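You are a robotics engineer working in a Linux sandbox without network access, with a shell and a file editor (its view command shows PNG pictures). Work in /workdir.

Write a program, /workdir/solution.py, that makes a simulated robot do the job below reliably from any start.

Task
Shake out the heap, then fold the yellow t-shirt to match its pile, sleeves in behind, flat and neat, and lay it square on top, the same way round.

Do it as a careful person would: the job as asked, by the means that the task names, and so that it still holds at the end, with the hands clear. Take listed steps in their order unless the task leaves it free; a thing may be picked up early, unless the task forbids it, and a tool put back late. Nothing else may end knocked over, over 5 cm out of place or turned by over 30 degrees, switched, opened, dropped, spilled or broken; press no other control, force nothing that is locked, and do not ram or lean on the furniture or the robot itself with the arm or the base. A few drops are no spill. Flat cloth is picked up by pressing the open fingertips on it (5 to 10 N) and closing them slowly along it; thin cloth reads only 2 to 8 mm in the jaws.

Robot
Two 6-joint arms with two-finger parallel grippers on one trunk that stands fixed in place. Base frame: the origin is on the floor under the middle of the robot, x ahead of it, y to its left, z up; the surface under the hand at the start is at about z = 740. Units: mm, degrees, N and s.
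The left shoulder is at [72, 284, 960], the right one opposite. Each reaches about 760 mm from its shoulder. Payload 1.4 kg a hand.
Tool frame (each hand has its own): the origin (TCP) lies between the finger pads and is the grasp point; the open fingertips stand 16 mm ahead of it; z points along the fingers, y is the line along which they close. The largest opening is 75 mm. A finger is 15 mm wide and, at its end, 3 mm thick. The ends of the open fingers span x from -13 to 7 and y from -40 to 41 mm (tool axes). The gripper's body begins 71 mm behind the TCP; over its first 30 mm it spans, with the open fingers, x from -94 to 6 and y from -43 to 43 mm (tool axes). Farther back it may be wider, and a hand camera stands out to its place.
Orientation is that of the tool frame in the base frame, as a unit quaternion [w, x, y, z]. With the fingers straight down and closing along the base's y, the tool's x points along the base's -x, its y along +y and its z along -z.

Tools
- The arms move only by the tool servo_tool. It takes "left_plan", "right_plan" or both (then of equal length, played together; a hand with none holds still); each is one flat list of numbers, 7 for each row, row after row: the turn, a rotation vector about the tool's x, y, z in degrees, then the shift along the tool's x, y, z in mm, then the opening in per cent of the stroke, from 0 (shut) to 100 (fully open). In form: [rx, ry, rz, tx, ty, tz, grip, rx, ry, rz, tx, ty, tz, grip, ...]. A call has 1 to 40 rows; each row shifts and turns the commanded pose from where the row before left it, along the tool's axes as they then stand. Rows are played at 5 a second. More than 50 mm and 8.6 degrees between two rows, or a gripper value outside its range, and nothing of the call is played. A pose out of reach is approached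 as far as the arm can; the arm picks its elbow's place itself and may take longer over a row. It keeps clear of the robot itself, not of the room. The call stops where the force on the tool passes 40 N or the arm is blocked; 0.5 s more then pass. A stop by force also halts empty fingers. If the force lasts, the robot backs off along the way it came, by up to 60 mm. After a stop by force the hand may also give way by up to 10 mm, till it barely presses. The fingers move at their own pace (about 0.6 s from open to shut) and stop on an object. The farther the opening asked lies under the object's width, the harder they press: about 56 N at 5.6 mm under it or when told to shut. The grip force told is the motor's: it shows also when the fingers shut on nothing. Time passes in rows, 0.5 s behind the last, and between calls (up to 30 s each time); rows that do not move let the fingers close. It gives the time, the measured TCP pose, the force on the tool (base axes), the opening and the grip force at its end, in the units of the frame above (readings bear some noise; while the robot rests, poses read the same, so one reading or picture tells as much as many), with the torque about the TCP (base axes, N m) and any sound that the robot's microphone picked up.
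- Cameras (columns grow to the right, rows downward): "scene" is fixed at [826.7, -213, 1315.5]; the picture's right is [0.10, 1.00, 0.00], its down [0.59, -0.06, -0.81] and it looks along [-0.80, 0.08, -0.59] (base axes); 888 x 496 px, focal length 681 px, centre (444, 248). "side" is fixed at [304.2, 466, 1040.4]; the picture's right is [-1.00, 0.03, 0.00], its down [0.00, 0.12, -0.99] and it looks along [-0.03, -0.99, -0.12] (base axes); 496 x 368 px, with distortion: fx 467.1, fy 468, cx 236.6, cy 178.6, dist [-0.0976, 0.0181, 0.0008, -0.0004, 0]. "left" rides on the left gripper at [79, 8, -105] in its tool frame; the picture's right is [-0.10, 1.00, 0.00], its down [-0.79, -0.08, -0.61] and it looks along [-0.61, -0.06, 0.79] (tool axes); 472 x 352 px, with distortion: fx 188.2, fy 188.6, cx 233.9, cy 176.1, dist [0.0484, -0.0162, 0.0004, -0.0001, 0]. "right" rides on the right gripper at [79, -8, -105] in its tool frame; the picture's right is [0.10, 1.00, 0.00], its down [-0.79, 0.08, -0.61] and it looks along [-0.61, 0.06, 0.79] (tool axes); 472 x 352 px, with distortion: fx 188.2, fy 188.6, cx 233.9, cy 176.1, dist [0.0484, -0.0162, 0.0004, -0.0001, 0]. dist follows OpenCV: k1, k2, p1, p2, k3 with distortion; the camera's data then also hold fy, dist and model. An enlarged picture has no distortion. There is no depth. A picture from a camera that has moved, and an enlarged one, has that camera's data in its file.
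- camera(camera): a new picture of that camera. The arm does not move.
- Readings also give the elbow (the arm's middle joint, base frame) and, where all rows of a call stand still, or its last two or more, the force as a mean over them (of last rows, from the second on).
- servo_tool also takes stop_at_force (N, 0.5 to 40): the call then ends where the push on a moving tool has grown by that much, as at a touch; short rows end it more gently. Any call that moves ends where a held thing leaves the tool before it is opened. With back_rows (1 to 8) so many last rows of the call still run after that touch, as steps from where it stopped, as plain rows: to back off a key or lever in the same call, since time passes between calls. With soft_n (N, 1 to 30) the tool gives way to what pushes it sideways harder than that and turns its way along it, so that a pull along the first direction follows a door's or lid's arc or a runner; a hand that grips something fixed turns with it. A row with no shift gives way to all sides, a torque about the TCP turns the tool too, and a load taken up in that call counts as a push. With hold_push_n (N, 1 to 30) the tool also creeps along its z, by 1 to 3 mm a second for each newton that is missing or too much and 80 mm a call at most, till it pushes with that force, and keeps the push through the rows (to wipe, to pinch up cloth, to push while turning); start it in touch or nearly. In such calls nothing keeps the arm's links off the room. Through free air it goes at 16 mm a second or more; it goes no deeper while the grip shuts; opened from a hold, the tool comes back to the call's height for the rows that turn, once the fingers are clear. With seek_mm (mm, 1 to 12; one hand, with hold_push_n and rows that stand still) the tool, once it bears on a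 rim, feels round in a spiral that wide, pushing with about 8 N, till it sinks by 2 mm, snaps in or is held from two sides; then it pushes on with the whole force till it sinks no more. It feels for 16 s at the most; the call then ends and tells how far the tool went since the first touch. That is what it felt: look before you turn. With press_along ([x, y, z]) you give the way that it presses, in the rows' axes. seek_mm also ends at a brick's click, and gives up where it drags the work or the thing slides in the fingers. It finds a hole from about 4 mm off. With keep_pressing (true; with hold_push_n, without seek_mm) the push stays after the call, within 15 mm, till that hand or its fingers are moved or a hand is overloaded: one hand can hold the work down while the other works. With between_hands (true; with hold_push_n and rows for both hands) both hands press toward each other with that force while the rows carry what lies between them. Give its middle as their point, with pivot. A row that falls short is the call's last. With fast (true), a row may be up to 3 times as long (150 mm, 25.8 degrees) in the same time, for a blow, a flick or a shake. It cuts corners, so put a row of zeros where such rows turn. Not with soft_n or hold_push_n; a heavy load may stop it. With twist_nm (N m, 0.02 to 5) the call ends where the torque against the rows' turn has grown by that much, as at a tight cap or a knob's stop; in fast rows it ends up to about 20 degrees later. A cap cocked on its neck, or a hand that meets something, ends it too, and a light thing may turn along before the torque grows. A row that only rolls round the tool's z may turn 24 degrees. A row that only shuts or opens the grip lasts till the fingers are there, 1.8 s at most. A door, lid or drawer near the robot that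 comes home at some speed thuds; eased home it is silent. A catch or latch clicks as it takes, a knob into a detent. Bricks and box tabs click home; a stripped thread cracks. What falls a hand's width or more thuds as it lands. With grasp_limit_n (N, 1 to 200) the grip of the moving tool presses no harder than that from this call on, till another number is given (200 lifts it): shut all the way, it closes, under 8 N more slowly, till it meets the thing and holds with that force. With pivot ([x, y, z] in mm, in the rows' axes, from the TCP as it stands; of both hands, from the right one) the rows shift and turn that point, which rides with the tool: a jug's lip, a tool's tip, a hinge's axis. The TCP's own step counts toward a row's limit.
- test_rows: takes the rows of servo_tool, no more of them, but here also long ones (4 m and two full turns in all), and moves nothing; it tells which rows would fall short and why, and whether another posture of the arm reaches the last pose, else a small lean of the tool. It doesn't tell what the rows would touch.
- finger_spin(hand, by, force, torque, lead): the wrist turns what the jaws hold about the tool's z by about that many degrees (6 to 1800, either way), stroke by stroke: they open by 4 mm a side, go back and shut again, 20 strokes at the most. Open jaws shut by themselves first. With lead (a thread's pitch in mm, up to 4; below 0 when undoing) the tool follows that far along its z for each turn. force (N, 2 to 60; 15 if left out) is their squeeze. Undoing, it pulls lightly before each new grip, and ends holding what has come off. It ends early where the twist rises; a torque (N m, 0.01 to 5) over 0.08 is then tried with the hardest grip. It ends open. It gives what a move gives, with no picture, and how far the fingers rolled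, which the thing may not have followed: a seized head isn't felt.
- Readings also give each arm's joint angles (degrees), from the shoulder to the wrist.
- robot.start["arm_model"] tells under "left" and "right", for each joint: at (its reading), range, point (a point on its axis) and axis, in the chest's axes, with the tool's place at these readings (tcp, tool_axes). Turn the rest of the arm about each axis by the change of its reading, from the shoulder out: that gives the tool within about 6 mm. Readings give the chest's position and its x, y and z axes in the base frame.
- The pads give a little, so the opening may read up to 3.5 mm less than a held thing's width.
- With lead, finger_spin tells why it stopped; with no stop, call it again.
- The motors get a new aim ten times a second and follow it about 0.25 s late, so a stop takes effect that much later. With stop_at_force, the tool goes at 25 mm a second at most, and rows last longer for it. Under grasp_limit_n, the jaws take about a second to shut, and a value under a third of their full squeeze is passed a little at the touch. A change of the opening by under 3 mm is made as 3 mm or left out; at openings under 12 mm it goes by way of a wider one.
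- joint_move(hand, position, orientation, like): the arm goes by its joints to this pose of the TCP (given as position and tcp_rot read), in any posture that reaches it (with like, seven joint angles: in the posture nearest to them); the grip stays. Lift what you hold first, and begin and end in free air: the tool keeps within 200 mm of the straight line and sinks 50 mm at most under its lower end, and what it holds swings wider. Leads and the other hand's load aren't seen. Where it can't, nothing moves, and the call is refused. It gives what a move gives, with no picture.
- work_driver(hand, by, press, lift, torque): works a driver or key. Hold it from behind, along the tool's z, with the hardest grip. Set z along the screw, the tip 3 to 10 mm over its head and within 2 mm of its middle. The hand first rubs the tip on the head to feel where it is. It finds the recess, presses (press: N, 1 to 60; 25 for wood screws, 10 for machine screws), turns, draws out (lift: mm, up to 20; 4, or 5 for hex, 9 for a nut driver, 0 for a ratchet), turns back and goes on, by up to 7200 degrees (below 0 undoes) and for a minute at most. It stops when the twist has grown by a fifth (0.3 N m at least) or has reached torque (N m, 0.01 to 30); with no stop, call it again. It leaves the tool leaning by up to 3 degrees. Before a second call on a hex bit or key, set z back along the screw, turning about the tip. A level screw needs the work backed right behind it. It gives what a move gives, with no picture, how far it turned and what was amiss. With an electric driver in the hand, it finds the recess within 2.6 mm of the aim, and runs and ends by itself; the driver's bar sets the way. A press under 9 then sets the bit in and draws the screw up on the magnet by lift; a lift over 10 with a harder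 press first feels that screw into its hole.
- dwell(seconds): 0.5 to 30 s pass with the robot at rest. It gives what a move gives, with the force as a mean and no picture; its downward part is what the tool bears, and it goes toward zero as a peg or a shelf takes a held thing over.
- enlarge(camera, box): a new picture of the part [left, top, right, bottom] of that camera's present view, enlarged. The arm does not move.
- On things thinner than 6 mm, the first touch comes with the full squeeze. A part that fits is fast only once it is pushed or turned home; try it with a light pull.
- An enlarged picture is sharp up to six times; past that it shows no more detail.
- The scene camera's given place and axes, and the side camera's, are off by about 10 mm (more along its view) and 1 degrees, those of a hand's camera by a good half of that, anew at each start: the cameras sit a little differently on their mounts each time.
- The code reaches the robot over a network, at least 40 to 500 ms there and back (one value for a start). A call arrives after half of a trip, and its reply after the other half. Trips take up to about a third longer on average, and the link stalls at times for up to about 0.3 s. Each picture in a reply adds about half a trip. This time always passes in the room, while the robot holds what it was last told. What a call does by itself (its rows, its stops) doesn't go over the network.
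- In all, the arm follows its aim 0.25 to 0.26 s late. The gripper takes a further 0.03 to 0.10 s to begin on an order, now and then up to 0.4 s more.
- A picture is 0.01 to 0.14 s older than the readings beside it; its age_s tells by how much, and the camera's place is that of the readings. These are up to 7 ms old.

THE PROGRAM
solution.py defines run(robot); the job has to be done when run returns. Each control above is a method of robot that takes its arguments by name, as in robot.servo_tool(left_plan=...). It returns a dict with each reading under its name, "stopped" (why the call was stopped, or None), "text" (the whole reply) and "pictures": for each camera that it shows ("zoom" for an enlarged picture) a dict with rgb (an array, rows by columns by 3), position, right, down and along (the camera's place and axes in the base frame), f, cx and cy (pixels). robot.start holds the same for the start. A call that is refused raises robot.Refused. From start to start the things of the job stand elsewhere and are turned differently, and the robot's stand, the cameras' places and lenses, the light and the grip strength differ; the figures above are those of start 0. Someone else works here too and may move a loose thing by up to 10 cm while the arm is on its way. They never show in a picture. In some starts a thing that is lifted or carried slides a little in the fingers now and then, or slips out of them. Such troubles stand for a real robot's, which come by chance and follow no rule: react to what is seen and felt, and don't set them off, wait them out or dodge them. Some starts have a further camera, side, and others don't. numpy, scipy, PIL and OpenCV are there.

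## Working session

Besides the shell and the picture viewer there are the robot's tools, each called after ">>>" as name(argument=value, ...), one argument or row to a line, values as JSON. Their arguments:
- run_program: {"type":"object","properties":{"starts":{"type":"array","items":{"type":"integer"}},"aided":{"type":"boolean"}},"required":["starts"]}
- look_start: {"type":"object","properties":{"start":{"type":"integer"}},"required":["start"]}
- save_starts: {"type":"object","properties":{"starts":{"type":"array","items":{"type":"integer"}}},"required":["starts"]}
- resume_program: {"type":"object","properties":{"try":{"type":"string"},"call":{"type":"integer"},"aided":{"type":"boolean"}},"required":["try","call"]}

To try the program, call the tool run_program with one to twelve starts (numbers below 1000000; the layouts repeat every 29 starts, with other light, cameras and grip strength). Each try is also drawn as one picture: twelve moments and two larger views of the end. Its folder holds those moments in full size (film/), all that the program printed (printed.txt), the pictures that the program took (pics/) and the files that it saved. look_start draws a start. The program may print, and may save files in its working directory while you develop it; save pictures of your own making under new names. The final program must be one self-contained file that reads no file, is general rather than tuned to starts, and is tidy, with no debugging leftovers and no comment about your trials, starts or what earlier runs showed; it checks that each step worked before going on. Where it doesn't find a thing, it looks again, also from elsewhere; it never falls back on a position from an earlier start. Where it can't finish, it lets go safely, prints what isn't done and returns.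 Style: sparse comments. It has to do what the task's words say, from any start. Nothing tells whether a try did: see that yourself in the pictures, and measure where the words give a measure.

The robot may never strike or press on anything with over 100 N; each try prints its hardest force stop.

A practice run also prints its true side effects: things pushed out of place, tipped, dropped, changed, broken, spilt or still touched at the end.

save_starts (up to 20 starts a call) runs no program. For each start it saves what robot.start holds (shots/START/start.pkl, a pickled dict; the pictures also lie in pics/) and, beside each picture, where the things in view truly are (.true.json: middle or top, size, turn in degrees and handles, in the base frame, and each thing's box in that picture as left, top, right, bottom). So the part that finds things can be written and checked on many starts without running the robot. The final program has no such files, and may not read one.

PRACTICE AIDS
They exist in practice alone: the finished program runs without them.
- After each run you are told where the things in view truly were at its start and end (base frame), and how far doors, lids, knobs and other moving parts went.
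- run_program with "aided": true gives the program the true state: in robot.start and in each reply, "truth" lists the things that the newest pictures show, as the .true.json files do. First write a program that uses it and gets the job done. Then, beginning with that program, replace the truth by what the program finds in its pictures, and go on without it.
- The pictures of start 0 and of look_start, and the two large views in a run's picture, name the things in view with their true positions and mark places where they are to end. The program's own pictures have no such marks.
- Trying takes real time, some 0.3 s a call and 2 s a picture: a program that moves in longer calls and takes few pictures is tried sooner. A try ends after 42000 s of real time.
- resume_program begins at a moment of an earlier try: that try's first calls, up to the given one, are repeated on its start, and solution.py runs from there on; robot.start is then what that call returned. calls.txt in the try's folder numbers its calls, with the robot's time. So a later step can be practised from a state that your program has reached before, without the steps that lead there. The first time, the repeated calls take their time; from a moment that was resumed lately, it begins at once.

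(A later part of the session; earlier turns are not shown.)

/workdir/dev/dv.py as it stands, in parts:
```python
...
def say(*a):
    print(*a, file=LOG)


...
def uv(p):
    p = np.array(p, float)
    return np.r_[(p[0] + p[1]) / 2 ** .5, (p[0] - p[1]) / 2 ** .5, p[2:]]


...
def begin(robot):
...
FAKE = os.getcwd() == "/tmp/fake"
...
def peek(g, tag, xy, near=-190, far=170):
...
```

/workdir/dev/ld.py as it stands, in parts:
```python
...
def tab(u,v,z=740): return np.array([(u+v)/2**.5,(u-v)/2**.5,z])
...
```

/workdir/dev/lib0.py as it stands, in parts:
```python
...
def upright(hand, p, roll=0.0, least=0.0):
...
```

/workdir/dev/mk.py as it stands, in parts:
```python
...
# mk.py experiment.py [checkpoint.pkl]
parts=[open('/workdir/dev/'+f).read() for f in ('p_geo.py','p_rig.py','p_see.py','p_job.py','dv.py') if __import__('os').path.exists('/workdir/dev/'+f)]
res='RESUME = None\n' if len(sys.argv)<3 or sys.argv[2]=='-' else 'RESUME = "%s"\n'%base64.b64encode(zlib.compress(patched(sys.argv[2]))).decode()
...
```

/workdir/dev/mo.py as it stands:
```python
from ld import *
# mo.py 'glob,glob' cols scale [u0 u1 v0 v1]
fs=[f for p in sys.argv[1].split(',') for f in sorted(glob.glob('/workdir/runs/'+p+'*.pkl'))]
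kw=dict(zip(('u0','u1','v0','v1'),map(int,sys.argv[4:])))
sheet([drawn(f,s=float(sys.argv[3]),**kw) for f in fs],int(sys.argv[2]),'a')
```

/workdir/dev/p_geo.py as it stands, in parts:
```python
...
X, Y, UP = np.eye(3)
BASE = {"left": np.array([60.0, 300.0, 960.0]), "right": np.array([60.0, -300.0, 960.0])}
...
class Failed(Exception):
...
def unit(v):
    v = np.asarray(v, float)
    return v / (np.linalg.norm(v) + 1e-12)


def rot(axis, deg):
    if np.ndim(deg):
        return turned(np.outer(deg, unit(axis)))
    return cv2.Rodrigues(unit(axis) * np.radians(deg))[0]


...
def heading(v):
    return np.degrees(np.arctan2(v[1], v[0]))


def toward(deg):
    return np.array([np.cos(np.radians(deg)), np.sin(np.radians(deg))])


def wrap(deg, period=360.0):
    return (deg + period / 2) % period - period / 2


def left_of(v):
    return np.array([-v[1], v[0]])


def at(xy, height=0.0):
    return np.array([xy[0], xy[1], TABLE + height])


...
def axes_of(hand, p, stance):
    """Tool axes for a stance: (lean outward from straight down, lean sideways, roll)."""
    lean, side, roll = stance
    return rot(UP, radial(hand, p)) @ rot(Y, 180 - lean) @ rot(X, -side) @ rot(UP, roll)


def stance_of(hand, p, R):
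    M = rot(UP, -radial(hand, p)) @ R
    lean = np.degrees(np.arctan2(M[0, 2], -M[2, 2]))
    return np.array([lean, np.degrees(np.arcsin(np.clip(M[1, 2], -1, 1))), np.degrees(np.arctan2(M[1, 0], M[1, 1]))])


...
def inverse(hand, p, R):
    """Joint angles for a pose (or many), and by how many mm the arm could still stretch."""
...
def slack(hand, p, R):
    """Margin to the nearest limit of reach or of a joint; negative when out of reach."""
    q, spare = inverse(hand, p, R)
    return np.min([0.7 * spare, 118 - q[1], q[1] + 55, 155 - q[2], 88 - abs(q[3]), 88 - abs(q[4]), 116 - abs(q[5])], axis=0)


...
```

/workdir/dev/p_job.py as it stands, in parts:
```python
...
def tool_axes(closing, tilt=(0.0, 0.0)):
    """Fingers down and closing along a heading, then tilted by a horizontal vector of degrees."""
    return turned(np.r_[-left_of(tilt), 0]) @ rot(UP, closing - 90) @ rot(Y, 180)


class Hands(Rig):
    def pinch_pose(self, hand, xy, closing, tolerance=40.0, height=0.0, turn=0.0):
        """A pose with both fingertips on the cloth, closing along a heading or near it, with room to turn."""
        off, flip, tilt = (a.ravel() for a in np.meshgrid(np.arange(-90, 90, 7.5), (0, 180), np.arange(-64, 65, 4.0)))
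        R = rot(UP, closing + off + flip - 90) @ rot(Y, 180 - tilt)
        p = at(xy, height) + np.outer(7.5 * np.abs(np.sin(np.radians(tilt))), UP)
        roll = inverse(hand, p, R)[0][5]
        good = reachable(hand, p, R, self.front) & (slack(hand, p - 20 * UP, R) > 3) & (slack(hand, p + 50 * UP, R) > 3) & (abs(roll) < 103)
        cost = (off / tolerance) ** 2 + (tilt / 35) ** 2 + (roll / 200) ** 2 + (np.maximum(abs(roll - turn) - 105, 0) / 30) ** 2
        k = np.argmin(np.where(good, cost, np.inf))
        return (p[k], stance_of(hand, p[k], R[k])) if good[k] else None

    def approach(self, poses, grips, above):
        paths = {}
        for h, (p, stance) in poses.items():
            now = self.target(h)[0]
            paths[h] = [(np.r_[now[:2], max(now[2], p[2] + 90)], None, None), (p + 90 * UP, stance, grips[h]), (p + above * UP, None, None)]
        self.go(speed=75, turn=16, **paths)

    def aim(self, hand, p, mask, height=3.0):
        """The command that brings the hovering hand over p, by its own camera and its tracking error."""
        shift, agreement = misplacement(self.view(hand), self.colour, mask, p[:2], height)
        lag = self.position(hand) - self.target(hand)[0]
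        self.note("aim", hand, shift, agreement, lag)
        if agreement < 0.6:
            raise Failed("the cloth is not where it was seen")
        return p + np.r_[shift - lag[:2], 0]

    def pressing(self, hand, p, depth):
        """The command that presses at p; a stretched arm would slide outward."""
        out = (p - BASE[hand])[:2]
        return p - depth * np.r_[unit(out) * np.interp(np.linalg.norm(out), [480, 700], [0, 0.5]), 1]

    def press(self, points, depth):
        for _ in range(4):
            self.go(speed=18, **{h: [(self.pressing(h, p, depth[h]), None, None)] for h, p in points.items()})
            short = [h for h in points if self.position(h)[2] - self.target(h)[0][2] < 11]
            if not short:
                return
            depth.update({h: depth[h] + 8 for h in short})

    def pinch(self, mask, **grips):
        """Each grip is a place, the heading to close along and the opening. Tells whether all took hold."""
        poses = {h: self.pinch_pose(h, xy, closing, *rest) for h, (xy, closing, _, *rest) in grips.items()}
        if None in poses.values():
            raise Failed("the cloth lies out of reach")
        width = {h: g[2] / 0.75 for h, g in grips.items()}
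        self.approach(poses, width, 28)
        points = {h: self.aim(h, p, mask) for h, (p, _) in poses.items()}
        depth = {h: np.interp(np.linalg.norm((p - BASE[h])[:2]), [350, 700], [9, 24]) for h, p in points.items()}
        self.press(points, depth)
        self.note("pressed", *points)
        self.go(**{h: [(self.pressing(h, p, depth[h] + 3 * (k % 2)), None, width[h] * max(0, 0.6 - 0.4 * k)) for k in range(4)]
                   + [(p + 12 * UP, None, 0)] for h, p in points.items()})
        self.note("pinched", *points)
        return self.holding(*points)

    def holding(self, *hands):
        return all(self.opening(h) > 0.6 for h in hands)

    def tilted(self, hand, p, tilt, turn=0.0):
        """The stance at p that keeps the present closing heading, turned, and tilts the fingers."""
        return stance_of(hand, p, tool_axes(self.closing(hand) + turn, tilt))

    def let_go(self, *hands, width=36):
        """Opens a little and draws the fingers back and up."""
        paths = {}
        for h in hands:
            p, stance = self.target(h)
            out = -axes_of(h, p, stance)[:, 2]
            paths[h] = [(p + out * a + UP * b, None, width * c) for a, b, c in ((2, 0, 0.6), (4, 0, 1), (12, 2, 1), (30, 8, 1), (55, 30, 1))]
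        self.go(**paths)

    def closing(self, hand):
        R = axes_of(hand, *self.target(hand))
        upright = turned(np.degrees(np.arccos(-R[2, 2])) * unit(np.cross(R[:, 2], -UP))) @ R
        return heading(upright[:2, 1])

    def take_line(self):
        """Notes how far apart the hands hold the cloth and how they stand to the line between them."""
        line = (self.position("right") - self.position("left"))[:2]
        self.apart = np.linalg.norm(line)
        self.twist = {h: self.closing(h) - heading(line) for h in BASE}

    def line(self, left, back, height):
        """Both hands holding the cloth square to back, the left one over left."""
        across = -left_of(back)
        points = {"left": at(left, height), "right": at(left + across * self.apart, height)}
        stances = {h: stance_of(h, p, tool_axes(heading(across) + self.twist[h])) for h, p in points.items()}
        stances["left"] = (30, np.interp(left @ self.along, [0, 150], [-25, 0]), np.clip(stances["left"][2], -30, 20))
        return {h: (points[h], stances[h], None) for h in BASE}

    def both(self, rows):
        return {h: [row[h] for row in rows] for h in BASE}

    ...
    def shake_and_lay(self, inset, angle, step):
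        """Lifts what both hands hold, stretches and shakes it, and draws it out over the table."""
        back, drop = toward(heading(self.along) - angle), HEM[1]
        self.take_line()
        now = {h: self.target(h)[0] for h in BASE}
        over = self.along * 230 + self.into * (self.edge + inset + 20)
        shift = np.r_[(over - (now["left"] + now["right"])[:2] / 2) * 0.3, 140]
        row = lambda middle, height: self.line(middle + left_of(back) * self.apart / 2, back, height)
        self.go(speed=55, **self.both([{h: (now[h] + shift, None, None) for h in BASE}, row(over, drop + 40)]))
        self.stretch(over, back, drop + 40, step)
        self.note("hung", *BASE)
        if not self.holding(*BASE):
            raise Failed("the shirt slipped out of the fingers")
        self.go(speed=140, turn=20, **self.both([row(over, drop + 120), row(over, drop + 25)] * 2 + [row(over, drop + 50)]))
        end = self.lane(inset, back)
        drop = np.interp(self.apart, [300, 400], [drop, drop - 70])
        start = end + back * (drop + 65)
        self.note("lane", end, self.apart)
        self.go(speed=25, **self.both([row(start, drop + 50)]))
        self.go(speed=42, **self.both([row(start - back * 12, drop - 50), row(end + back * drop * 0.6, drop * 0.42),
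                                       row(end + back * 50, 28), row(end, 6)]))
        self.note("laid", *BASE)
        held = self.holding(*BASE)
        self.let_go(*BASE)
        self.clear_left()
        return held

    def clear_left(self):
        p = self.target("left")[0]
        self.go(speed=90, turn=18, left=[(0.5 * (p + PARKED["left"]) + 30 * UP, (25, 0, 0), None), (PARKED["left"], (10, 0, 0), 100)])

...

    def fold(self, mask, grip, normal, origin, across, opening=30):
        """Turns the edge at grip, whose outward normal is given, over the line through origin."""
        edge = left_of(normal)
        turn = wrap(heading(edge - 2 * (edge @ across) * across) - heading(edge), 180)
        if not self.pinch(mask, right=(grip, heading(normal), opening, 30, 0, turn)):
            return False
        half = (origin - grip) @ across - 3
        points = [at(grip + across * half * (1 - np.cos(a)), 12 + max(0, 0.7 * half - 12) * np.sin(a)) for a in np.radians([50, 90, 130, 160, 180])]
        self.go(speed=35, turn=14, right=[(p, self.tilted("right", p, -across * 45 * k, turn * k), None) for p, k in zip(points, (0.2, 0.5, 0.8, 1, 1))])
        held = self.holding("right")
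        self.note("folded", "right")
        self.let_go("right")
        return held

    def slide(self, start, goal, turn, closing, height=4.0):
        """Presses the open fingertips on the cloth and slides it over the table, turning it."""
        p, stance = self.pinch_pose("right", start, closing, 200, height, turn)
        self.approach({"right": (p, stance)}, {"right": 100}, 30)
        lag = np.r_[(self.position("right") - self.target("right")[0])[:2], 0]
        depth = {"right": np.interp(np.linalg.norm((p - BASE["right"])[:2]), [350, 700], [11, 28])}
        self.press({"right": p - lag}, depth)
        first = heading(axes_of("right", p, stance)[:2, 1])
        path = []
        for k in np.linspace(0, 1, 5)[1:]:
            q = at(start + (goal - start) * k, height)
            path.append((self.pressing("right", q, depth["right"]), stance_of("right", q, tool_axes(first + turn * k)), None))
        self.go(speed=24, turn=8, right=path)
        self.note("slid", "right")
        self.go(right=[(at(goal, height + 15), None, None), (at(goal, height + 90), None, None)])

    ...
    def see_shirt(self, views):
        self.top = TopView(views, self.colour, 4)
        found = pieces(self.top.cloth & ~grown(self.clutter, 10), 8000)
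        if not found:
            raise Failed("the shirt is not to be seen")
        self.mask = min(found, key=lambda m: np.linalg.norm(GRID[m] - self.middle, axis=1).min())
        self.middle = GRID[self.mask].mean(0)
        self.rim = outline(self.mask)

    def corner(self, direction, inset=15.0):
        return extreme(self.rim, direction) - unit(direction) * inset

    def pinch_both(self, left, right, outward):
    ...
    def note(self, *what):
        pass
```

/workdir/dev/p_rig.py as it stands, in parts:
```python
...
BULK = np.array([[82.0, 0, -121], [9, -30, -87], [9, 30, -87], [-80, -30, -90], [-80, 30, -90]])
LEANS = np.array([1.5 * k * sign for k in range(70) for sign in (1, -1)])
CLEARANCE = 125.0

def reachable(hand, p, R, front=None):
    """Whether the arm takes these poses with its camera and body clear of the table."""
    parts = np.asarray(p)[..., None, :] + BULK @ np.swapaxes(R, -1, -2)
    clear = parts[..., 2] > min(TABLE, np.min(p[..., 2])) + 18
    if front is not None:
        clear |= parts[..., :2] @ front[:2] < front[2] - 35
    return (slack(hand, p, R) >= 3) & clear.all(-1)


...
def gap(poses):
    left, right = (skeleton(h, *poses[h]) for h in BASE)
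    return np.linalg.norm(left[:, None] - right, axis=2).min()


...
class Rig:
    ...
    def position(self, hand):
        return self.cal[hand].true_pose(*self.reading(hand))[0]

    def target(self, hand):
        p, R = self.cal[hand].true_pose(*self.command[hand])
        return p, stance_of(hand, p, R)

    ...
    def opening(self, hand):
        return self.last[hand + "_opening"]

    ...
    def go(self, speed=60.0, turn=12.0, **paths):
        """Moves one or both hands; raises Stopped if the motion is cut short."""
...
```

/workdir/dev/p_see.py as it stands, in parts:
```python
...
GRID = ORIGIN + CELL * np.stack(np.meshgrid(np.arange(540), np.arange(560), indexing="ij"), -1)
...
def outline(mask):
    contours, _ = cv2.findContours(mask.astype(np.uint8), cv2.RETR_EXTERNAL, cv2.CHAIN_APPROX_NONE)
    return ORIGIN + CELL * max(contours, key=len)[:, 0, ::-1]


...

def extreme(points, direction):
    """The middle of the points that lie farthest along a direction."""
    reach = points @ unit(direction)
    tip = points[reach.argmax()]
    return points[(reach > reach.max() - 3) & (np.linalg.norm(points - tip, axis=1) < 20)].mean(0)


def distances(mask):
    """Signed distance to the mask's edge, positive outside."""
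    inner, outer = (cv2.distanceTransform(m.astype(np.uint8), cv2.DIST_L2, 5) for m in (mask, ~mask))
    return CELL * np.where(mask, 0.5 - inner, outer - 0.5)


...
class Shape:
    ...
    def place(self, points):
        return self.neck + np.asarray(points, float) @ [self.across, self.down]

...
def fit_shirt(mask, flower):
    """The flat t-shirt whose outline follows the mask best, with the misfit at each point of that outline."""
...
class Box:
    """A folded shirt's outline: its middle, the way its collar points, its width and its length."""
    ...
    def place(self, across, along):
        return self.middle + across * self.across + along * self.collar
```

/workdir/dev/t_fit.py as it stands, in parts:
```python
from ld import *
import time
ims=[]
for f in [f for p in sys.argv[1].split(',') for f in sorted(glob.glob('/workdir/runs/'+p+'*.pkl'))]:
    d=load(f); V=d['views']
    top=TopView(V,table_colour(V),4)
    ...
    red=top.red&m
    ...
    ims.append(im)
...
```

```bash
cd /workdir/dev && cut -c1-150 ../runs/024_start3/log.txt; python3 t_fit.py '024_start3/v' 3
```

```text
== heap #47 t=47 top 852.0 open 0.21
    aim left [ 2. -4.] 0.95 [-2. -1.  7.]
    aim right [ 2. -0.] 0.93 [5. 1. 4.]
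pressed  #51 t=51.8 l uv [176. 405. 746.] err [-4.  7. 22.] F [ 1. -2.  3.] open 30.0 st [22.  0.  0.]
pressed  #51 t=51.8 r uv [ 58. 543. 742.] err [ 5.  2. 12.] F [-0.  1.  9.] open 30.3 st [ 0. -0. -7.]
pinched  #52 t=53.7 l uv [177. 401. 756.] err [-3. -1.  1.] F [ 0. -1.  0.] open 2.6 st [22.  0.  0.]
pinched  #52 t=53.7 r uv [ 54. 536. 747.] err [ 2. -5. -5.] F [ 1.  1. -0.] open 3.3 st [ 0. -0. -7.]
    stretch 231.86 228.83
    stretch 281.86 277.48
    stretch 331.86 325.03
    stretch 381.86 373.19
    stretch 431.86 415.64
hung     #58 t=61.3 l uv [ 238.  347. 1165.] err [-2.  7. -5.] F [-0.  2.  0.] open 2.6 st [ 51.   0. -30.]
hung     #58 t=61.3 r uv [ 222.  763. 1166.] err [  6. -10.  -4.] F [-2. -4. -2.] open 3.3 st [ 71.  -0. -47.]
    lane [ 321. -436.] 417.64
laid     #64 t=69.0 l uv [-61. 338. 758.] err [ 9. 11. 12.] F [ 2. -2.  1.] open 2.6 st [ 30. -25. -30.]
laid     #64 t=69.0 r uv [-90. 742. 747.] err [ 3. -1.  1.] F [0. 1. 2.] open 3.3 st [  0.  -0. -75.]
== lay1 #73 t=79 top 764.0 open 0.68
    aim left [ 4. -4.] 0.97 [2. 5. 9.]
    aim right [-0. -0.] 0.95 [3. 1. 3.]
pressed  #77 t=83.5 l uv [158. 489. 749.] err [ 3. 10. 26.] F [ 1. -2.  2.] open 30.3 st [42.  0.  0.]
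pressed  #77 t=83.5 r uv [119. 739. 746.] err [ 7.  9. 20.] F [-2. -3.  4.] open 30.3 st [  11.  -19. -108.]
pinched  #78 t=90.0 l uv [156. 490. 762.] err [2. 0. 5.] F [ 1. -3.  1.] open 3.0 st [42.  0.  0.]
pinched  #78 t=90.0 r uv [111. 731. 746.] err [-3. -2. -9.] F [-1.  0.  0.] open 1.9 st [  11.  -19. -108.]
    stretch 265.54 257.67
    stretch 285.54 273.56
    stretch 305.54 285.84
hung     #82 t=95.4 l uv [ 255.  410. 1161.] err [-5.  8. -9.] F [-0.  2.  0.] open 3.0 st [60.  0. 11.]
hung     #82 t=95.4 r uv [ 198.  690. 1168.] err [  2. -11.  -2.] F [ 0. -2.  0.] open 1.9 st [ 53.  -0. -96.]
    lane [ 328. -422.] 287.84
laid     #86 t=103.6 l uv [-30. 400. 757.] err [ 6. 10. 10.] F [ 1. -1.  1.] open 3.0 st [ 38. -25. -17.]
laid     #86 t=103.6 r uv [-90. 667. 749.] err [ 7. -4.  4.] F [0. 0. 2.] open 1.9 st [   0.   -0. -108.]
== lay2 #95 t=114 top 760.0 open 0.98
024_start3/v047_heap area 0.23 cost 17.5 print True {'neck': [26, 6], 'shoulder': [85, 4], 'sleeve': [148, 38], 'side': [158, 86], 'hem': [207, 178]} 0.1s
024_start3/v073_lay1 area 0.70 cost 10.5 print False {'neck': [111, 118], 'shoulder': [95, 124], 'sleeve': [20, 54], 'side': [4, 12], 'hem': [4, 0]} 0.1s
024_start3/v095_lay2 area 1.03 cost 5.0 print False {'neck': [2, 4], 'shoulder': [5, 3], 'sleeve': [5, 3], 'side': [9, 6], 'hem': [1, 1]} 0.1s
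```

View /workdir/v/a.jpg

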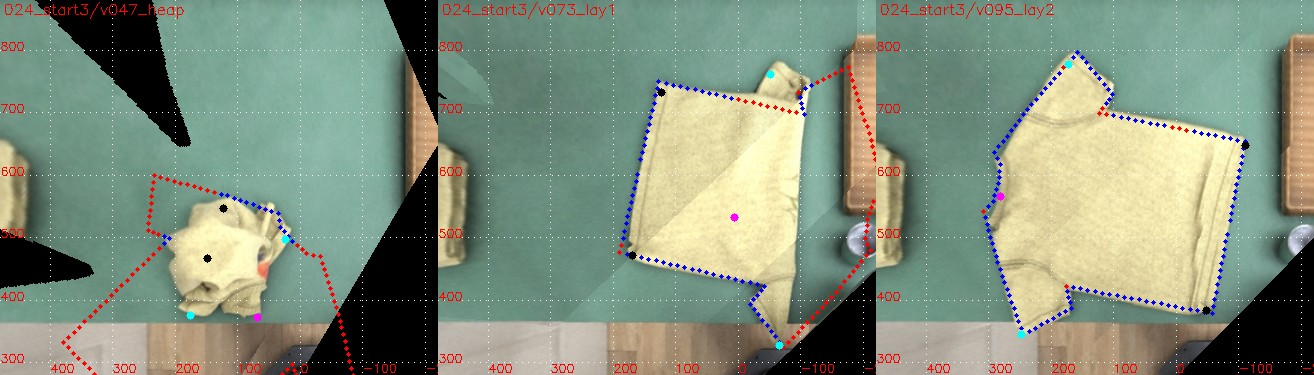

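```bash
cd /workdir/dev && python3 - <<'E'
s=open('p_see.py').read()
a=s.index("def extreme("); b=s.index("def distances")
s=s[:a]+'''def extreme(points, direction, depth=23.0):
    """The middle of the cloth that lies farthest along a direction."""
    reach = points @ unit(direction)
    tip = points[reach.argmax()]
    return points[(reach > reach.max() - depth) & (np.linalg.norm(points - tip, axis=1) < 100)].mean(0)


'''+s[b:]
open('p_see.py','w').write(s)
s=open('p_rig.py').read()
s=s.replace("""    return (slack(hand, p, R) >= 3) & clear.all(-1)""","""    clear &= (parts[..., 0] > BEAM) | (parts[..., 2] > 930)
    return (slack(hand, p, R) >= 3) & clear.all(-1)""").replace("CLEARANCE = 125.0","CLEARANCE, BEAM = 125.0, 175.0").replace("clear of the table.","clear of the table and of the beam that bears the arms.")
open('p_rig.py','w').write(s)
s=open('p_job.py').read()
s=s.replace("""        k = np.argmin(np.where(good""","""        cost += (np.maximum(BEAM + 70 - (p + R @ BULK[0])[:, 0], 0) / 30) ** 2
        k = np.argmin(np.where(good""")
s=s.replace("""        self.rim = outline(self.mask)
""","""        self.cloth = GRID[self.mask & (GRID @ self.into > self.edge + 6)]
""")
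s=s.replace("""    def corner(self, direction, inset=15.0):
        return extreme(self.rim, direction) - unit(direction) * inset
""","""    def corner(self, direction):
        return extreme(self.cloth, direction)
""")
s=s.replace("""        lag = self.position(hand) - self.target(hand)[0]
        self.note("aim\"""","""        lag, self.shift = self.position(hand) - self.target(hand)[0], shift
        self.note("aim\"""")
a=s.index("    def fold(self"); b=s.index("    def slide(")
s=s[:a]+'''    def fold(self, grip, normal, origin, inward):
        """Turns the edge at grip, whose outward normal is given, over the line through origin."""
        turn = wrap(heading(normal - 2 * (normal @ inward) * inward) - heading(normal), 180)
        turn = np.clip(turn, -60, 60) * (abs(turn) < 75)
        if not self.pinch(self.mask, right=(grip, heading(normal), 30, 30, 0, turn)):
            return False
        half = (origin - grip) @ inward - 2
        start = self.position("right")[:2]
        goal = grip + self.shift + 2 * half * inward
        points = [at(start + (goal - start) * (1 - np.cos(a)) / 2, 13 + max(0, 0.7 * half - 13) * np.sin(a)) for a in np.radians([50, 90, 130, 160, 180])]
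        self.go(speed=35, turn=14, right=[(p, self.tilted("right", p, -inward * 45 * k, turn * k), None) for p, k in zip(points, (0.2, 0.5, 0.8, 1, 1))])
        held = self.holding("right")
        self.note("folded", "right")
        self.let_go("right")
        return held

    def fold_side(self, shape, sign):
        local = shape.local(self.cloth) * [sign, 1]
        for zone, normal in ((local[:, 1] < 240, (0.8, 0.6)), (local[:, 1] > 300, (0.8, 0.6))):
            normal = (normal * np.array([sign, 1])) @ [shape.across, shape.down]
            part = self.cloth[zone & (local[:, 0] > 95)]
            if len(part) > 50:
                grip = extreme(part, normal if zone[local[:, 1].argmax()] else unit(normal + sign * shape.across * 0.3))
                self.note("fold", grip, shape.local(grip))
                self.fold(grip, normal, shape.place((sign * 88, 0)), -sign * shape.across)

'''+s[b:]
s=s.replace("""((local[:, 1] < 240, (0.8, 0.6)), (local[:, 1] > 300, (0.8, 0.6)))""","""((local[:, 1] < 215, (0.85, 0.53)), (local[:, 1] > 300, (0.8, 0.6)))""")
s=s.replace("""grip = extreme(part, normal if zone[local[:, 1].argmax()] else unit(normal + sign * shape.across * 0.3))""","grip = extreme(part, normal, 26)")
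open('p_job.py','w').write(s)
E
echo '{"heap":"010_start3/v043_cal.pkl","flat":"024_start3/v095_lay2.pkl","default":"022_start0/v151_laid.pkl"}' > fakeviews.json
cat > e25.py <<'E'


def run(robot):
    g, _ = begin(robot)
    peek(g, "flat", g.middle)
    shape = fit_shirt(g.mask, None)
    far = np.sign(shape.across @ g.into)
    g.fold_side(shape, far)
    peek(g, "flat1", g.middle) if not FAKE else None
    g.fold_side(shape, -far)
    peek(g, "strip", g.middle)
E
python3 mk.py e25.py ../runs/024_start3/c095.pkl && python3 fake.py 3; cut -c1-150 /tmp/fake/log.txt | grep -v 'stretch\|pressed\|aim'
```

```text
start 3 time 166.3
== flat #101 t=118 top 760.0 open 0.98
    fold [ 622.  -439.5] [191.5 137.6]
pinched  #108 t=124.7 r uv [129.3 750.9 762.4] err [2.3 4.7 7.2] F [0. 0. 0.] open 3 st [ 23.2   6.7 -15.4]
folded   #109 t=127.1 r uv [167.6 555.7 758.6] err [2.4 4.7 5.5] F [0. 0. 0.] open 3 st [ 27.4 -37.2 -68.7]
    fold [ 396.6 -523.8] [132.3 370.9]
pinched  #117 t=135.7 r uv [-89.8 651.2 756.4] err [2.3 4.7 4.3] F [0. 0. 0.] open 3 st [  0.2  -0.1 -31.5]
folded   #118 t=137.9 r uv [-72.5 572.2 756.7] err [2.4 4.8 3.6] F [0. 0. 0.] open 3 st [ 40.2 -18.8 -93. ]
    fold [ 403.1 -151.9] [-169.6  153.8]
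pinched  #126 t=146.5 r uv [177.9 392.7 755.9] err [2.3 4.7 3.8] F [0. 0. 0.] open 3 st [  0.2  -0.1 -43.3]
folded   #127 t=148.7 r uv [151.5 553.9 758.4] err [2.3 4.6 5.3] F [0. 0. 0.] open 3 st [ -8.7  36.6 -14.5]
    fold [ 253.9 -301.9] [-131.3  361.9]
pinched  #135 t=157.5 r uv [-33.7 393.3 754.6] err [2.3 4.7 2. ] F [0. 0. 0.] open 3 st [ -0.6  -4.  -79.6]
folded   #136 t=159.5 r uv [-46.4 479.1 755.9] err [2.2 4.6 2.8] F [0. 0. 0.] open 3 st [-37.8  26.5 -45. ]
== strip #144 t=166 top 760.0 open 0.98
```

>>> resume_program(
  try="024_start3",
  call=95,
  aided=true,
)

```text
start 3: the program ran to its end; ended at 166 s after 43 calls; force stops 0; side effects: none; picture: runs/025_start3/film.png
truly, at the start (base frame, mm): yellow t-shirt middle [398.0, -245.0, 773.0], its own corners (two of the hem, then the upper outer ends) [[473.0, -299.0, 750.0], [434.0, -225.0, 741.0], [389.0, -142.0, 745.0], [367.0, -335.0, 741.0]], the middle of its top edge [311.0, -214.0, 745.0], 21% lying open; steel pot middle [198.0, -467.0, 768.0], turned 135.0 degrees; door middle [475.0, 546.0, 999.0], turned to 0.0 degrees (shut 0.0, open 100.0); brass sieve middle [136.0, -508.0, 764.0], turned 135.0 degrees; door lever middle [679.0, 342.0, 1021.0], turned to -0.0 degrees (shut 0.0, open 40.0); splash ring middle [98.0, -567.0, 747.0], turned 135.0 degrees; washer lid middle [19.0, -589.0, 750.0], turned 135.0 degrees; wooden caddy middle [251.0, -675.0, 756.0], turned -135.0 degrees
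truly, at the end (base frame, mm): yellow t-shirt middle [459.0, -314.0, 747.0], its own corners (two of the hem, then the upper outer ends) [[338.0, -492.0, 749.0], [281.0, -366.0, 756.0], [529.0, -252.0, 773.0], [525.0, -297.0, 763.0]], the middle of its top edge [609.0, -216.0, 742.0], 59% lying open; door middle [475.0, 546.0, 999.0], turned to 0.0 degrees (shut 0.0, open 100.0); folded yellow t-shirt middle [746.0, -26.0, 770.0], turned -132.0 degrees
truly, parts that move: door turns from 0 (shut) to 100 (open) degrees: 0 at the start, 0 to 0 on the way, 0 at the end; door lever turns from 0 (shut) to 40 (open) degrees: -0 at the start, -0 to -0 on the way, -0 at the end
```

```bash
cd /workdir/dev && cut -c1-150 ../runs/025_start3/log.txt; python3 mo.py '025_start3/v' 3 1.15 -150 350 320 840
```

```text
== flat #101 t=119 top 760.0 open 0.98
    fold [ 623. -440.] [191. 137.]
    aim right [ 4. -0.] 0.97 [-3. -4.  5.]
pressed  #104 t=122.5 r uv [135. 760. 747.] err [ 1. 10. 23.] F [-2. -3.  3.] open 30.3 st [ 23.   7. -15.]
pinched  #105 t=124.8 r uv [136. 755. 761.] err [-1.  2.  6.] F [-2. -3.  0.] open 2.6 st [ 23.   7. -15.]
folded   #106 t=127.2 r uv [170. 558. 755.] err [1. 3. 2.] F [-0.  1. -0.] open 2.6 st [ 27. -37. -69.]
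    fold [ 397. -524.] [132. 371.]
    aim right [-2. 22.] 0.78 [-4. -3.  2.]
pressed  #110 t=132.2 r uv [-77. 642. 743.] err [-7.  7. 14.] F [-0.  2.  9.] open 30.0 st [  0.  -0. -31.]
pinched  #111 t=133.9 r uv [-75. 632. 746.] err [-4. -3. -5.] F [ 1.  2. -1.] open 0.0 st [  0.  -0. -31.]
== flat1 #118 t=140 top 781.0 open 0.73
    fold [ 419. -138.] [-173.  134.]
    aim right [2. 2.] 0.94 [4. 2. 2.]
pressed  #121 t=143.4 r uv [205. 394. 741.] err [ 8.  2. 12.] F [ 1. -1.  6.] open 30.3 st [  0.  -0. -42.]
pinched  #122 t=145.5 r uv [197. 395. 746.] err [ 0.  2. -6.] F [ 2.  1. -2.] open 3.0 st [  0.  -0. -42.]
folded   #123 t=147.8 r uv [169. 558. 757.] err [-2.  1.  4.] F [-2. -3.  1.] open 3.0 st [ -3.  37. -12.]
    fold [ 266. -315.] [-114.  360.]
    aim right [ 6. -0.] 0.93 [4. 3. 4.]
pressed  #128 t=153.9 r uv [-33. 423. 740.] err [ 2.  9. 16.] F [ 1. -4. 21.] open 29.6 st [ -1.  -4. -75.]
pinched  #129 t=155.8 r uv [-32. 417. 751.] err [ 3.  3. -1.] F [ 0.  1. -1.] open 3.0 st [ -1.  -4. -75.]
folded   #130 t=158.0 r uv [-39. 463. 754.] err [0. 1. 1.] F [-0. -1.  1.] open 2.6 st [-36.  29. -33.]
== strip #138 t=165 top 773.0 open 0.59
```

View /workdir/v/a.jpg

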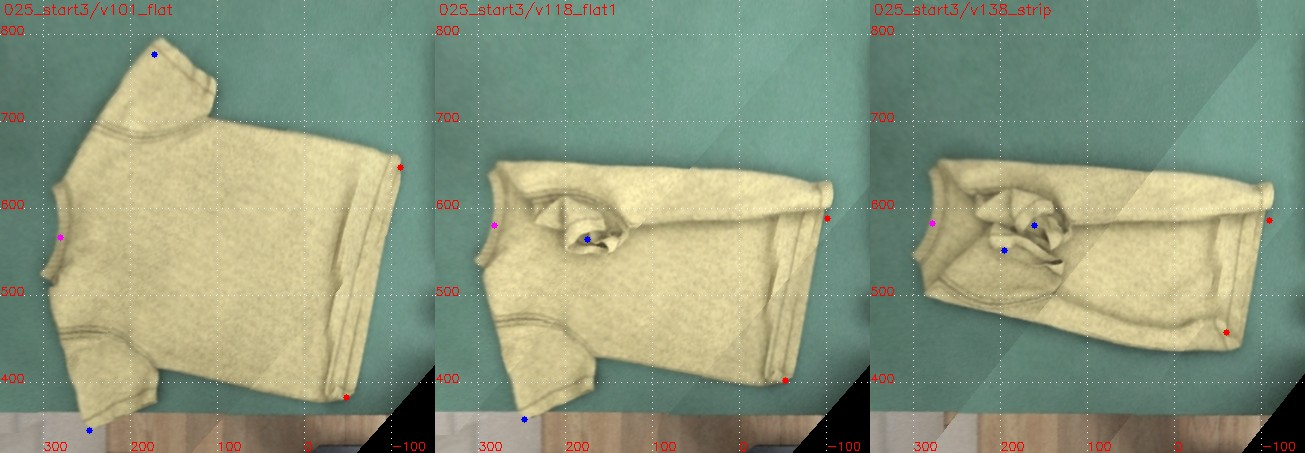

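```bash
cd /workdir/dev && python3 - <<'E'
s=open('p_job.py').read()
a=s.index("    def pinch(self"); b=s.index("    def holding")
s=s[:a]+'''    def pinch(self, mask, **grips):
        """Each grip is a place, the heading of its outward normal and the opening. Tells whether all took hold."""
        poses = {h: self.pinch_pose(h, xy, closing, *rest) for h, (xy, closing, _, *rest) in grips.items()}
        if None in poses.values():
            raise Failed("the cloth lies out of reach")
        width = {h: g[2] / 0.75 for h, g in grips.items()}
        self.approach(poses, width, 28)
        points = {h: self.aim(h, p, mask) for h, (p, _) in poses.items()}
        depth = {h: np.interp(np.linalg.norm((p - BASE[h])[:2]), [350, 700], [9, 24]) for h, p in points.items()}
        self.press(points, depth)
        self.note("pressed", *points)
        paths = {}
        for h, p in points.items():
            # The inner fingertip stays where it is, so that the rest of the cloth is not dragged.
            closing = toward(self.closing(h))
            inward = np.r_[-closing * np.clip(2 * closing @ toward(grips[h][1]), -1, 1) * (grips[h][2] - 3) / 2, 0]
            paths[h] = [(self.pressing(h, p + inward * k, depth[h] + sink), None, width[h] * max(0, 1 - 1.2 * k))
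                        for k, sink in ((0.35, 0), (0.7, 2), (1, 0), (1, 3))] + [(p + inward + 12 * UP, None, 0)]
        self.go(**paths)
        self.note("pinched", *points)
        return self.holding(*points)

'''+s[b:]
a=s.index("    def let_go("); b=s.index("    def closing")
s=s[:a]+'''    def let_go(self, width=36, **away):
        """Opens a little and draws the fingers off, each hand its given way, and up."""
        steps = ((2, 0, 0.6), (4, 1, 1), (12, 6, 1), (24, 22, 1), (36, 70, 1))
        self.go(**{h: [(self.target(h)[0] + np.r_[way * a, b], None, width * c) for a, b, c in steps] for h, way in away.items()})

'''+s[b:]
s=s.replace("""        self.let_go(*BASE)
        self.clear_left()
        return held""","""        self.let_go(left=left_of(back), right=-back * 0.5)
        self.clear_left()
        return held""").replace('self.let_go("right")','self.let_go(right=inward)')
s=s.replace('''    def slide(''','''    def fold_in_half(self, strip):
        """Turns the collar end of the strip over onto its hem end."""
        back, far = strip.collar, strip.across * np.sign(strip.across @ self.into)
        left, right = (extreme(self.cloth, back + side * far * 0.8, 20) for side in (-1, 1))
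        if not self.pinch(self.mask, left=(left, heading(back), 28, 25), right=(right, heading(back), 28, 25, 0, 0)):
            return False
        self.take_line()
        first = {h: self.position(h)[:2] for h in BASE}
        fold = (self.cloth @ back).max() - 198
        half = {h: first[h] @ back - fold - 5 for h in BASE}
        rows = []
        for a in np.radians([35, 65, 95, 125, 150, 168, 180]):
            row = {}
            for h, side in zip(BASE, (-1, 1)):
                p = at(first[h] - back * half[h] * (1 - np.cos(a)) + side * far * 3, 20 + (0.75 * half[h] - 20) * np.sin(a))
                row[h] = (p, self.upright(h, p, self.closing(h)), None)
            rows.append(row)
        self.go(speed=38, **self.both(rows))
        self.note("halved", *BASE)
        held = self.holding(*BASE)
        self.let_go(left=-far, right=unit(far - back))
        self.clear_left()
        return held

    def slide(''')
s=s.replace('''        stances = {h: stance_of(h, p, tool_axes(heading(across) + self.twist[h])) for h, p in points.items()}
        stances["left"] = (30, np.interp(left @ self.along, [0, 150], [-25, 0]), np.clip(stances["left"][2], -30, 20))
        return {h: (points[h], stances[h], None) for h in BASE}
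''','''        return {h: (p, self.upright(h, p, heading(across) + self.twist[h]), None) for h, p in points.items()}
''').replace('''    def take_line(''','''    def upright(self, hand, p, closing):
        """A stance with the fingers down; the left hand leans away from the right arm when it comes near."""
        stance = stance_of(hand, p, tool_axes(closing))
        if hand == "right":
            return stance
        return 30, np.interp(p[:2] @ self.along, [-40, 100], [-25, 0]), np.clip(stance[2], -30, 20)

    def take_line(''')
open('p_job.py','w').write(s)
E
echo '{"heap":"010_start3/v043_cal.pkl","flat":"024_start3/v095_lay2.pkl","strip":"025_start3/v138_strip.pkl","default":"022_start0/v151_laid.pkl"}' > fakeviews.json
cat > e26.py <<'E'


def run(robot):
    g, _ = begin(robot)
    peek(g, "strip", g.middle, -170, 120)
    strip = Box(g.mask, g.along)
    say(uv(strip.middle), strip.size, heading(strip.collar))
    g.fold_in_half(strip)
    peek(g, "half", strip.middle - 100 * strip.collar, -100, 100)
E
python3 mk.py e26.py ../runs/025_start3/c138.pkl && python3 fake.py 3; cut -c1-150 /tmp/fake/log.txt | grep -v 'stretch\|pressed\|aim'
```

```text
== strip #142 t=168 top 773.0 open 0.59
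[ 96.2 552.7] [203.4 380.6] 37.18470764160156Traceback (most recent call last):
  File "/workdir/dev/fake.py", line 50, in <module>
    f=Fake(int(n)); S.run(f); print('start',n,'time',f.t)
                    ~~~~~^^^
  File "/workdir/solution.py", line 1123, in run
    g.fold_in_half(strip)
    ~~~~~~~~~~~~~~^^^^^^^
  File "/workdir/solution.py", line 855, in fold_in_half
    if not self.pinch(self.mask, left=(left, heading(back), 28, 25), right=(right, heading(back), 28, 25, 0, 0)):
           ~~~~~~~~~~^^^^^^^^^^^^^^^^^^^^^^^^^^^^^^^^^^^^^^^^^^^^^^^^^^^^^^^^^^^^^^^^^^^^^^^^^^^^^^^^^^^^^^^^^^^
  File "/workdir/solution.py", line 704, in pinch
    self.approach(poses, width, 28)
    ~~~~~~~~~~~~~^^^^^^^^^^^^^^^^^^
  File "/workdir/solution.py", line 674, in approach
    self.go(speed=75, turn=16, **paths)
    ~~~~~~~^^^^^^^^^^^^^^^^^^^^^^^^^^^^
  File "/workdir/solution.py", line 402, in go
    rows, poses = self.rows(paths, speed, turn)
                  ~~~~~~~~~^^^^^^^^^^^^^^^^^^^^
  File "/workdir/solution.py", line 380, in rows
    raise Stopped("the arms would come too close")
sol.Stopped: the arms would come too close
```

```bash
cd /workdir/dev && python3 - <<'E'
s=open('p_job.py').read()
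a=s.index("    def pinch_pose("); b=s.index("    def approach")
s=s[:a]+'''    def pinch_pose(self, hand, xy, closing, tolerance=40.0, height=0.0, turn=0.0, beside=None):
        """A pose with both fingertips on the cloth, closing along a heading or near it, with room to turn."""
        off, flip, tilt = (a.ravel() for a in np.meshgrid(np.arange(-90, 90, 7.5), (0, 180), np.arange(-64, 65, 4.0)))
        R = rot(UP, closing + off + flip - 90) @ rot(Y, 180 - tilt)
        p = at(xy, height) + np.outer(7.5 * np.abs(np.sin(np.radians(tilt))), UP)
        roll = inverse(hand, p, R)[0][5]
        good = reachable(hand, p, R, self.front) & (slack(hand, p - 20 * UP, R) > 3) & (slack(hand, p + 50 * UP, R) > 3) & (abs(roll) < 103)
        cost = (off / tolerance) ** 2 + (tilt / 35) ** 2 + (roll / 200) ** 2 + (np.maximum(abs(roll - turn) - 105, 0) / 30) ** 2
        cost += (np.maximum(BEAM + 70 - (p + R @ BULK[0])[:, 0], 0) / 30) ** 2
        for k in sorted(np.nonzero(good)[0], key=cost.__getitem__):
            if beside is None or gap({**beside, hand: (p[k], R[k])}) > CLEARANCE + 12:
                return p[k], stance_of(hand, p[k], R[k])
        return None

'''+s[b:]
s=s.replace('''        poses = {h: self.pinch_pose(h, xy, closing, *rest) for h, (xy, closing, _, *rest) in grips.items()}
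        if None in poses.values():
            raise Failed("the cloth lies out of reach")
''','''        poses, beside = {}, None
        for h, (xy, closing, _, *rest) in grips.items():
            poses[h] = self.pinch_pose(h, xy, closing, *rest, beside=beside)
            if poses[h] is None:
                raise Failed("the cloth lies out of reach")
            beside = {h: (poses[h][0], axes_of(h, *poses[h]))}
''')
open('p_job.py','w').write(s)
E
cat > t.py <<'E'
from ld import *
T=lambda u,v: tab(u,v)[:2]
g=Hands.__new__(Hands); g.front=np.r_[T(0,1),362]
for L,R in (((275,510),(268,642)),((-40,452),(-55,590)),((100,480),(90,615))):
  p,s=g.pinch_pose('left',T(*L),37,25)
  B={'left':(p,axes_of('left',p,s))}
  print('left',s)
  for head in (37,37+180,7,67,187,247):
    out=[]
    for tilt in (-30,-15,0,15,30):
        M=rot(UP,head-90)@rot(Y,180-tilt); q=at(T(*R))
        out.append('%4d%s'%(gap({**B,'right':(q,M)}),' ' if reachable('right',q,M) else 'x'))
    print('  ',head,stance_of('right',q,rot(UP,head-90)@rot(Y,180)).round(),*out)
E
python3 t.py
```

```text
left [47.6 -7.2  6.5]
   37 [ 0. -0. 56.]  188x  160x  125x   93x   65x
   217 [  -0.    0. -124.]   65x  108x  139x  167x  193x
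   7 [ 0. -0. 86.]  185x  165x  138x  117x  103x
   67 [ 0. -0. 26.]  186x  163x  134x  109x   90 
   187 [ -0.   0. -94.]   62x  103x  140x  170x  189x
   247 [  -0.    0. -154.]   94x  121x  144x  166x  178x
left [48.   1.7 -1.6]
   37 [ 0. -0. 27.]  174   165   130    98    70 
   217 [  -0.    0. -153.]   69x  113x  144x  174x  182x
   7 [ 0. -0. 57.]  188   168   139   115    97 
   67 [ 0.  0. -3.]  156x  169   143   120   104 
   187 [  -0.    0. -123.]  100   127   150x  175x  186x
   247 [ -0.  -0. 177.]  110x  131x  152x  176x  177x
left [43.9  3.7 -3.9]
   37 [ 0. -0. 44.]  189x  156   122    90    63 
   217 [  -0.    0. -136.]   59x  104x  136x  166x  194x
   7 [ 0. -0. 74.]  186   160   134   114   101 
   67 [ 0. -0. 14.]  167x  159x  130   107    90 
   187 [  -0.    0. -106.]  103   123   144   168   190x
   247 [  -0.    0. -166.]   92x  117x  142x  167x  179x
```

```bash
cd /workdir/dev && python3 mk.py e26.py ../runs/025_start3/c138.pkl && python3 fake.py 3 2>&1 | tail -4 | cut -c1-200; cut -c1-150 /tmp/fake/log.txt | grep -v 'stretch\|pressed\|aim'
```

```text
start 3 time 186.70000000000005
== strip #142 t=168 top 773.0 open 0.59
[ 96.2 552.7] [203.4 380.6] 37.18470764160156
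pinched  #150 t=176.1 l uv [268.3 516.3 751.2] err [ 1.2  4.9 -6.4] F [0.  0.  3.3] open 3 st [47.7 -7.4  6.7]
pinched  #150 t=176.1 r uv [256.9 653.9 762.2] err [-0.8 -1.9  7.1] F [0. 0. 0.] open 3 st [24.1  1.6 -3.7]
halved   #151 t=179.5 l uv [-39.4 465.4 757. ] err [ 1.1  5.5 -6.3] F [0. 0. 0.] open 3 st [ 57.  -25.  -16.2]
halved   #151 t=179.5 r uv [-73.2 609.8 764.8] err [-0.8 -2.1  4.9] F [0. 0. 0.] open 3 st [  0.   -0.  -35.7]
== half #158 t=187 top 773.0 open 0.59
```

>>> resume_program(
  try="025_start3",
  call=138,
  aided=true,
)

```text
start 3: the program crashed; ended at 179 s after 10 calls; force stops 0; side effects: tee is still touched; picture: runs/026_start3/film.png
truly, at the start (base frame, mm): yellow t-shirt middle [398.0, -245.0, 773.0], its own corners (two of the hem, then the upper outer ends) [[473.0, -299.0, 750.0], [434.0, -225.0, 741.0], [389.0, -142.0, 745.0], [367.0, -335.0, 741.0]], the middle of its top edge [311.0, -214.0, 745.0], 21% lying open; steel pot middle [198.0, -467.0, 768.0], turned 135.0 degrees; door middle [475.0, 546.0, 999.0], turned to 0.0 degrees (shut 0.0, open 100.0); brass sieve middle [136.0, -508.0, 764.0], turned 135.0 degrees; door lever middle [679.0, 342.0, 1021.0], turned to -0.0 degrees (shut 0.0, open 40.0); splash ring middle [98.0, -567.0, 747.0], turned 135.0 degrees; washer lid middle [19.0, -589.0, 750.0], turned 135.0 degrees; wooden caddy middle [251.0, -675.0, 756.0], turned -135.0 degrees
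truly, at the end (base frame, mm): yellow t-shirt middle [366.0, -395.0, 757.0], its own corners (two of the hem, then the upper outer ends) [[314.0, -493.0, 749.0], [281.0, -346.0, 758.0], [344.0, -372.0, 744.0], [358.0, -401.0, 745.0]], the middle of its top edge [351.0, -432.0, 788.0], 29% lying open; steel pot middle [198.0, -467.0, 768.0], turned 135.0 degrees; brass sieve middle [136.0, -508.0, 764.0], turned 135.0 degrees; wooden caddy middle [251.0, -675.0, 756.0], turned -135.0 degrees; splash ring middle [98.0, -567.0, 747.0], turned 135.0 degrees; washer lid middle [19.0, -589.0, 750.0], turned 135.0 degrees
truly, parts that move: door turns from 0 (shut) to 100 (open) degrees: 0 at the start, 0 to 0 on the way, 0 at the end; door lever turns from 0 (shut) to 40 (open) degrees: -0 at the start, -0 to -0 on the way, -0 at the end
Traceback (most recent call last):
  File "solution.py", line 1128, in run
    g.fold_in_half(strip)
    ~~~~~~~~~~~~~~^^^^^^^
  File "solution.py", line 873, in fold_in_half
    self.go(speed=38, **self.both(rows))
    ~~~~~~~^^^^^^^^^^^^^^^^^^^^^^^^^^^^^
  File "solution.py", line 416, in go
    raise Stopped(self.last["stopped"] or "a pose was out of reach")
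<run_path>.Stopped: stopped in row 15 (left hand): the held thing left the tool; the commanded pose is now the measured one
```

```bash
cd /workdir/dev && cut -c1-170 ../runs/026_start3/log.txt; cd ../runs/026_start3; ls film | tail -2; python3 -c "
from PIL import Image
im=Image.open('film.png'); im.crop((0,400,1280,1000)).save('/workdir/v/a.jpg')"
```

```text
== strip #142 t=169 top 773.0 open 0.59
[ 95. 553.] [202. 381.] 36.869895935058594
    aim left [ 8. -4.] 0.96 [5. 1. 9.]
    aim right [10.  2.] 0.97 [ 6. -2.  3.]
pressed  #146 t=173.4 l uv [282. 526. 752.] err [ 4. 14. 30.] F [ 0. -3.  3.] open 28.5 st [48. -8.  7.]
pressed  #146 t=173.4 r uv [275. 655. 746.] err [10. 14. 22.] F [1. 2. 6.] open 28.1 st [24.  2. -4.]
pinched  #147 t=175.1 l uv [271. 522. 757.] err [ 5. -1. -0.] F [ 0. -4.  1.] open 1.5 st [49. -8.  7.]
pinched  #147 t=175.1 r uv [265. 650. 757.] err [ 4. -4.  2.] F [-3. -2.  0.] open 2.6 st [24.  2. -4.]
   !! call 148 servo_tool stopped: stopped in row 15 (left hand): the held thing left the tool; the commanded pose is now the measured one
10_172s.png
11_179s.png
```

View /workdir/v/a.jpg

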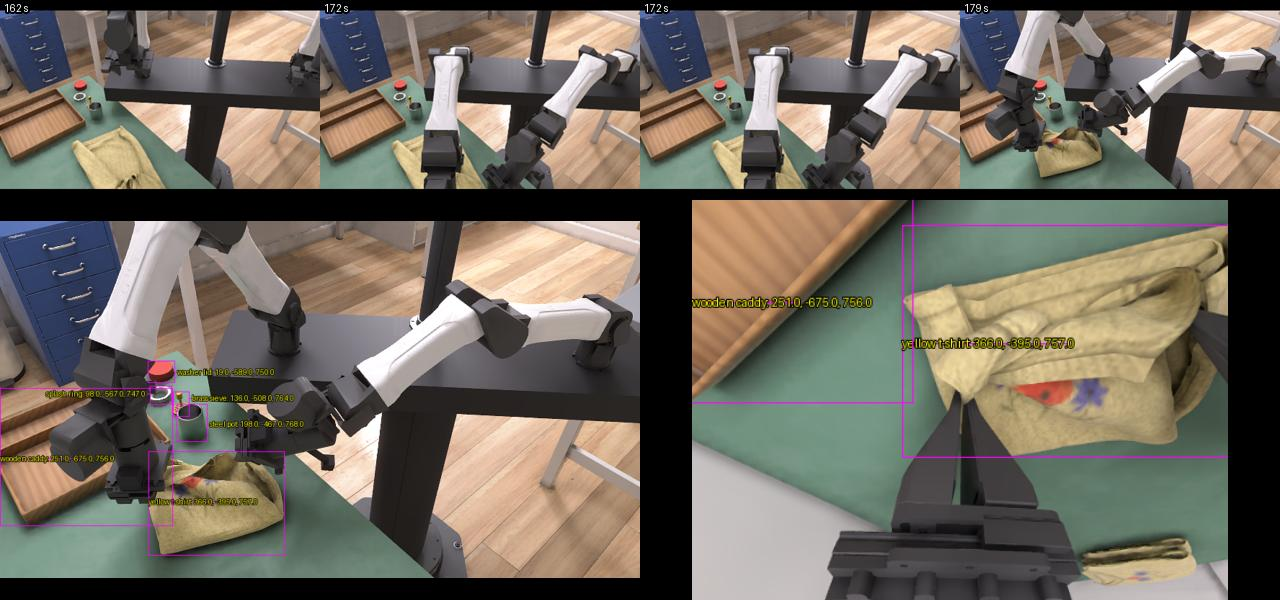

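```bash
cd /workdir/dev && python3 - <<'E'
s=open('p_job.py').read()
a=s.index("    def fold_in_half("); b=s.index("    def slide(")
s=s[:a]+'''    def fold_in_half(self, strip):
        """Turns the hem end of the strip over onto its collar end."""
        up, far = strip.collar, strip.across * np.sign(strip.across @ self.into)
        normals = {h: unit(side * far - up) for h, side in zip(BASE, (-1, 1))}
        if not self.pinch(self.mask, **{h: (extreme(self.cloth, n, 24), heading(n), 36, 35) for h, n in normals.items()}):
            return False
        first = {h: self.position(h)[:2] for h in BASE}
        half = {h: ((self.cloth @ up).max() - 28 - first[h] @ up) / 2 for h in BASE}
        rows = []
        for a in np.radians([35, 65, 95, 125, 150, 168, 180]):
            points = {h: at(first[h] + up * half[h] * (1 - np.cos(a)), 18 + (0.75 * half[h] - 18) * np.sin(a)) for h in BASE}
            rows.append({h: (p, self.upright(h, p, self.closing(h)), None) for h, p in points.items()})
        self.go(speed=38, **self.both(rows))
        self.note("halved", *BASE)
        held = self.holding(*BASE)
        self.let_go(left=unit(up - far), right=unit(up + far))
        self.clear_left()
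        return held

'''+s[b:]
open('p_job.py','w').write(s)
E
sed -i 's/strip.middle - 100/strip.middle + 100/' e26.py
python3 mk.py e26.py ../runs/025_start3/c138.pkl && python3 fake.py 3 2>&1 | tail -4 | cut -c1-200; cut -c1-150 /tmp/fake/log.txt | grep -v 'stretch\|pressed\|aim'
```

```text
start 3 time 186.70000000000005
== strip #142 t=168 top 773.0 open 0.59
[ 96.2 552.7] [203.4 380.6] 37.18470764160156
pinched  #150 t=176.3 l uv [-47.8 459.6 751.7] err [ 1.1  5.5 -6.2] F [0.  0.  4.6] open 3 st [52.1 -2.6  2. ]
pinched  #150 t=176.3 r uv [-85.2 606.3 756.8] err [-0.8 -2.1  4.8] F [0. 0. 0.] open 3 st [  0.2  -0.1 -26.1]
halved   #151 t=179.7 l uv [277.6 507.6 751.6] err [ 1.2  4.9 -6.3] F [0.  0.  0.8] open 3 st [42.  0. 20.]
halved   #151 t=179.7 r uv [255.3 651.4 765.1] err [-0.8 -1.9  7.1] F [0. 0. 0.] open 3 st [21.  -0.   7.3]
== half #158 t=187 top 773.0 open 0.59
```

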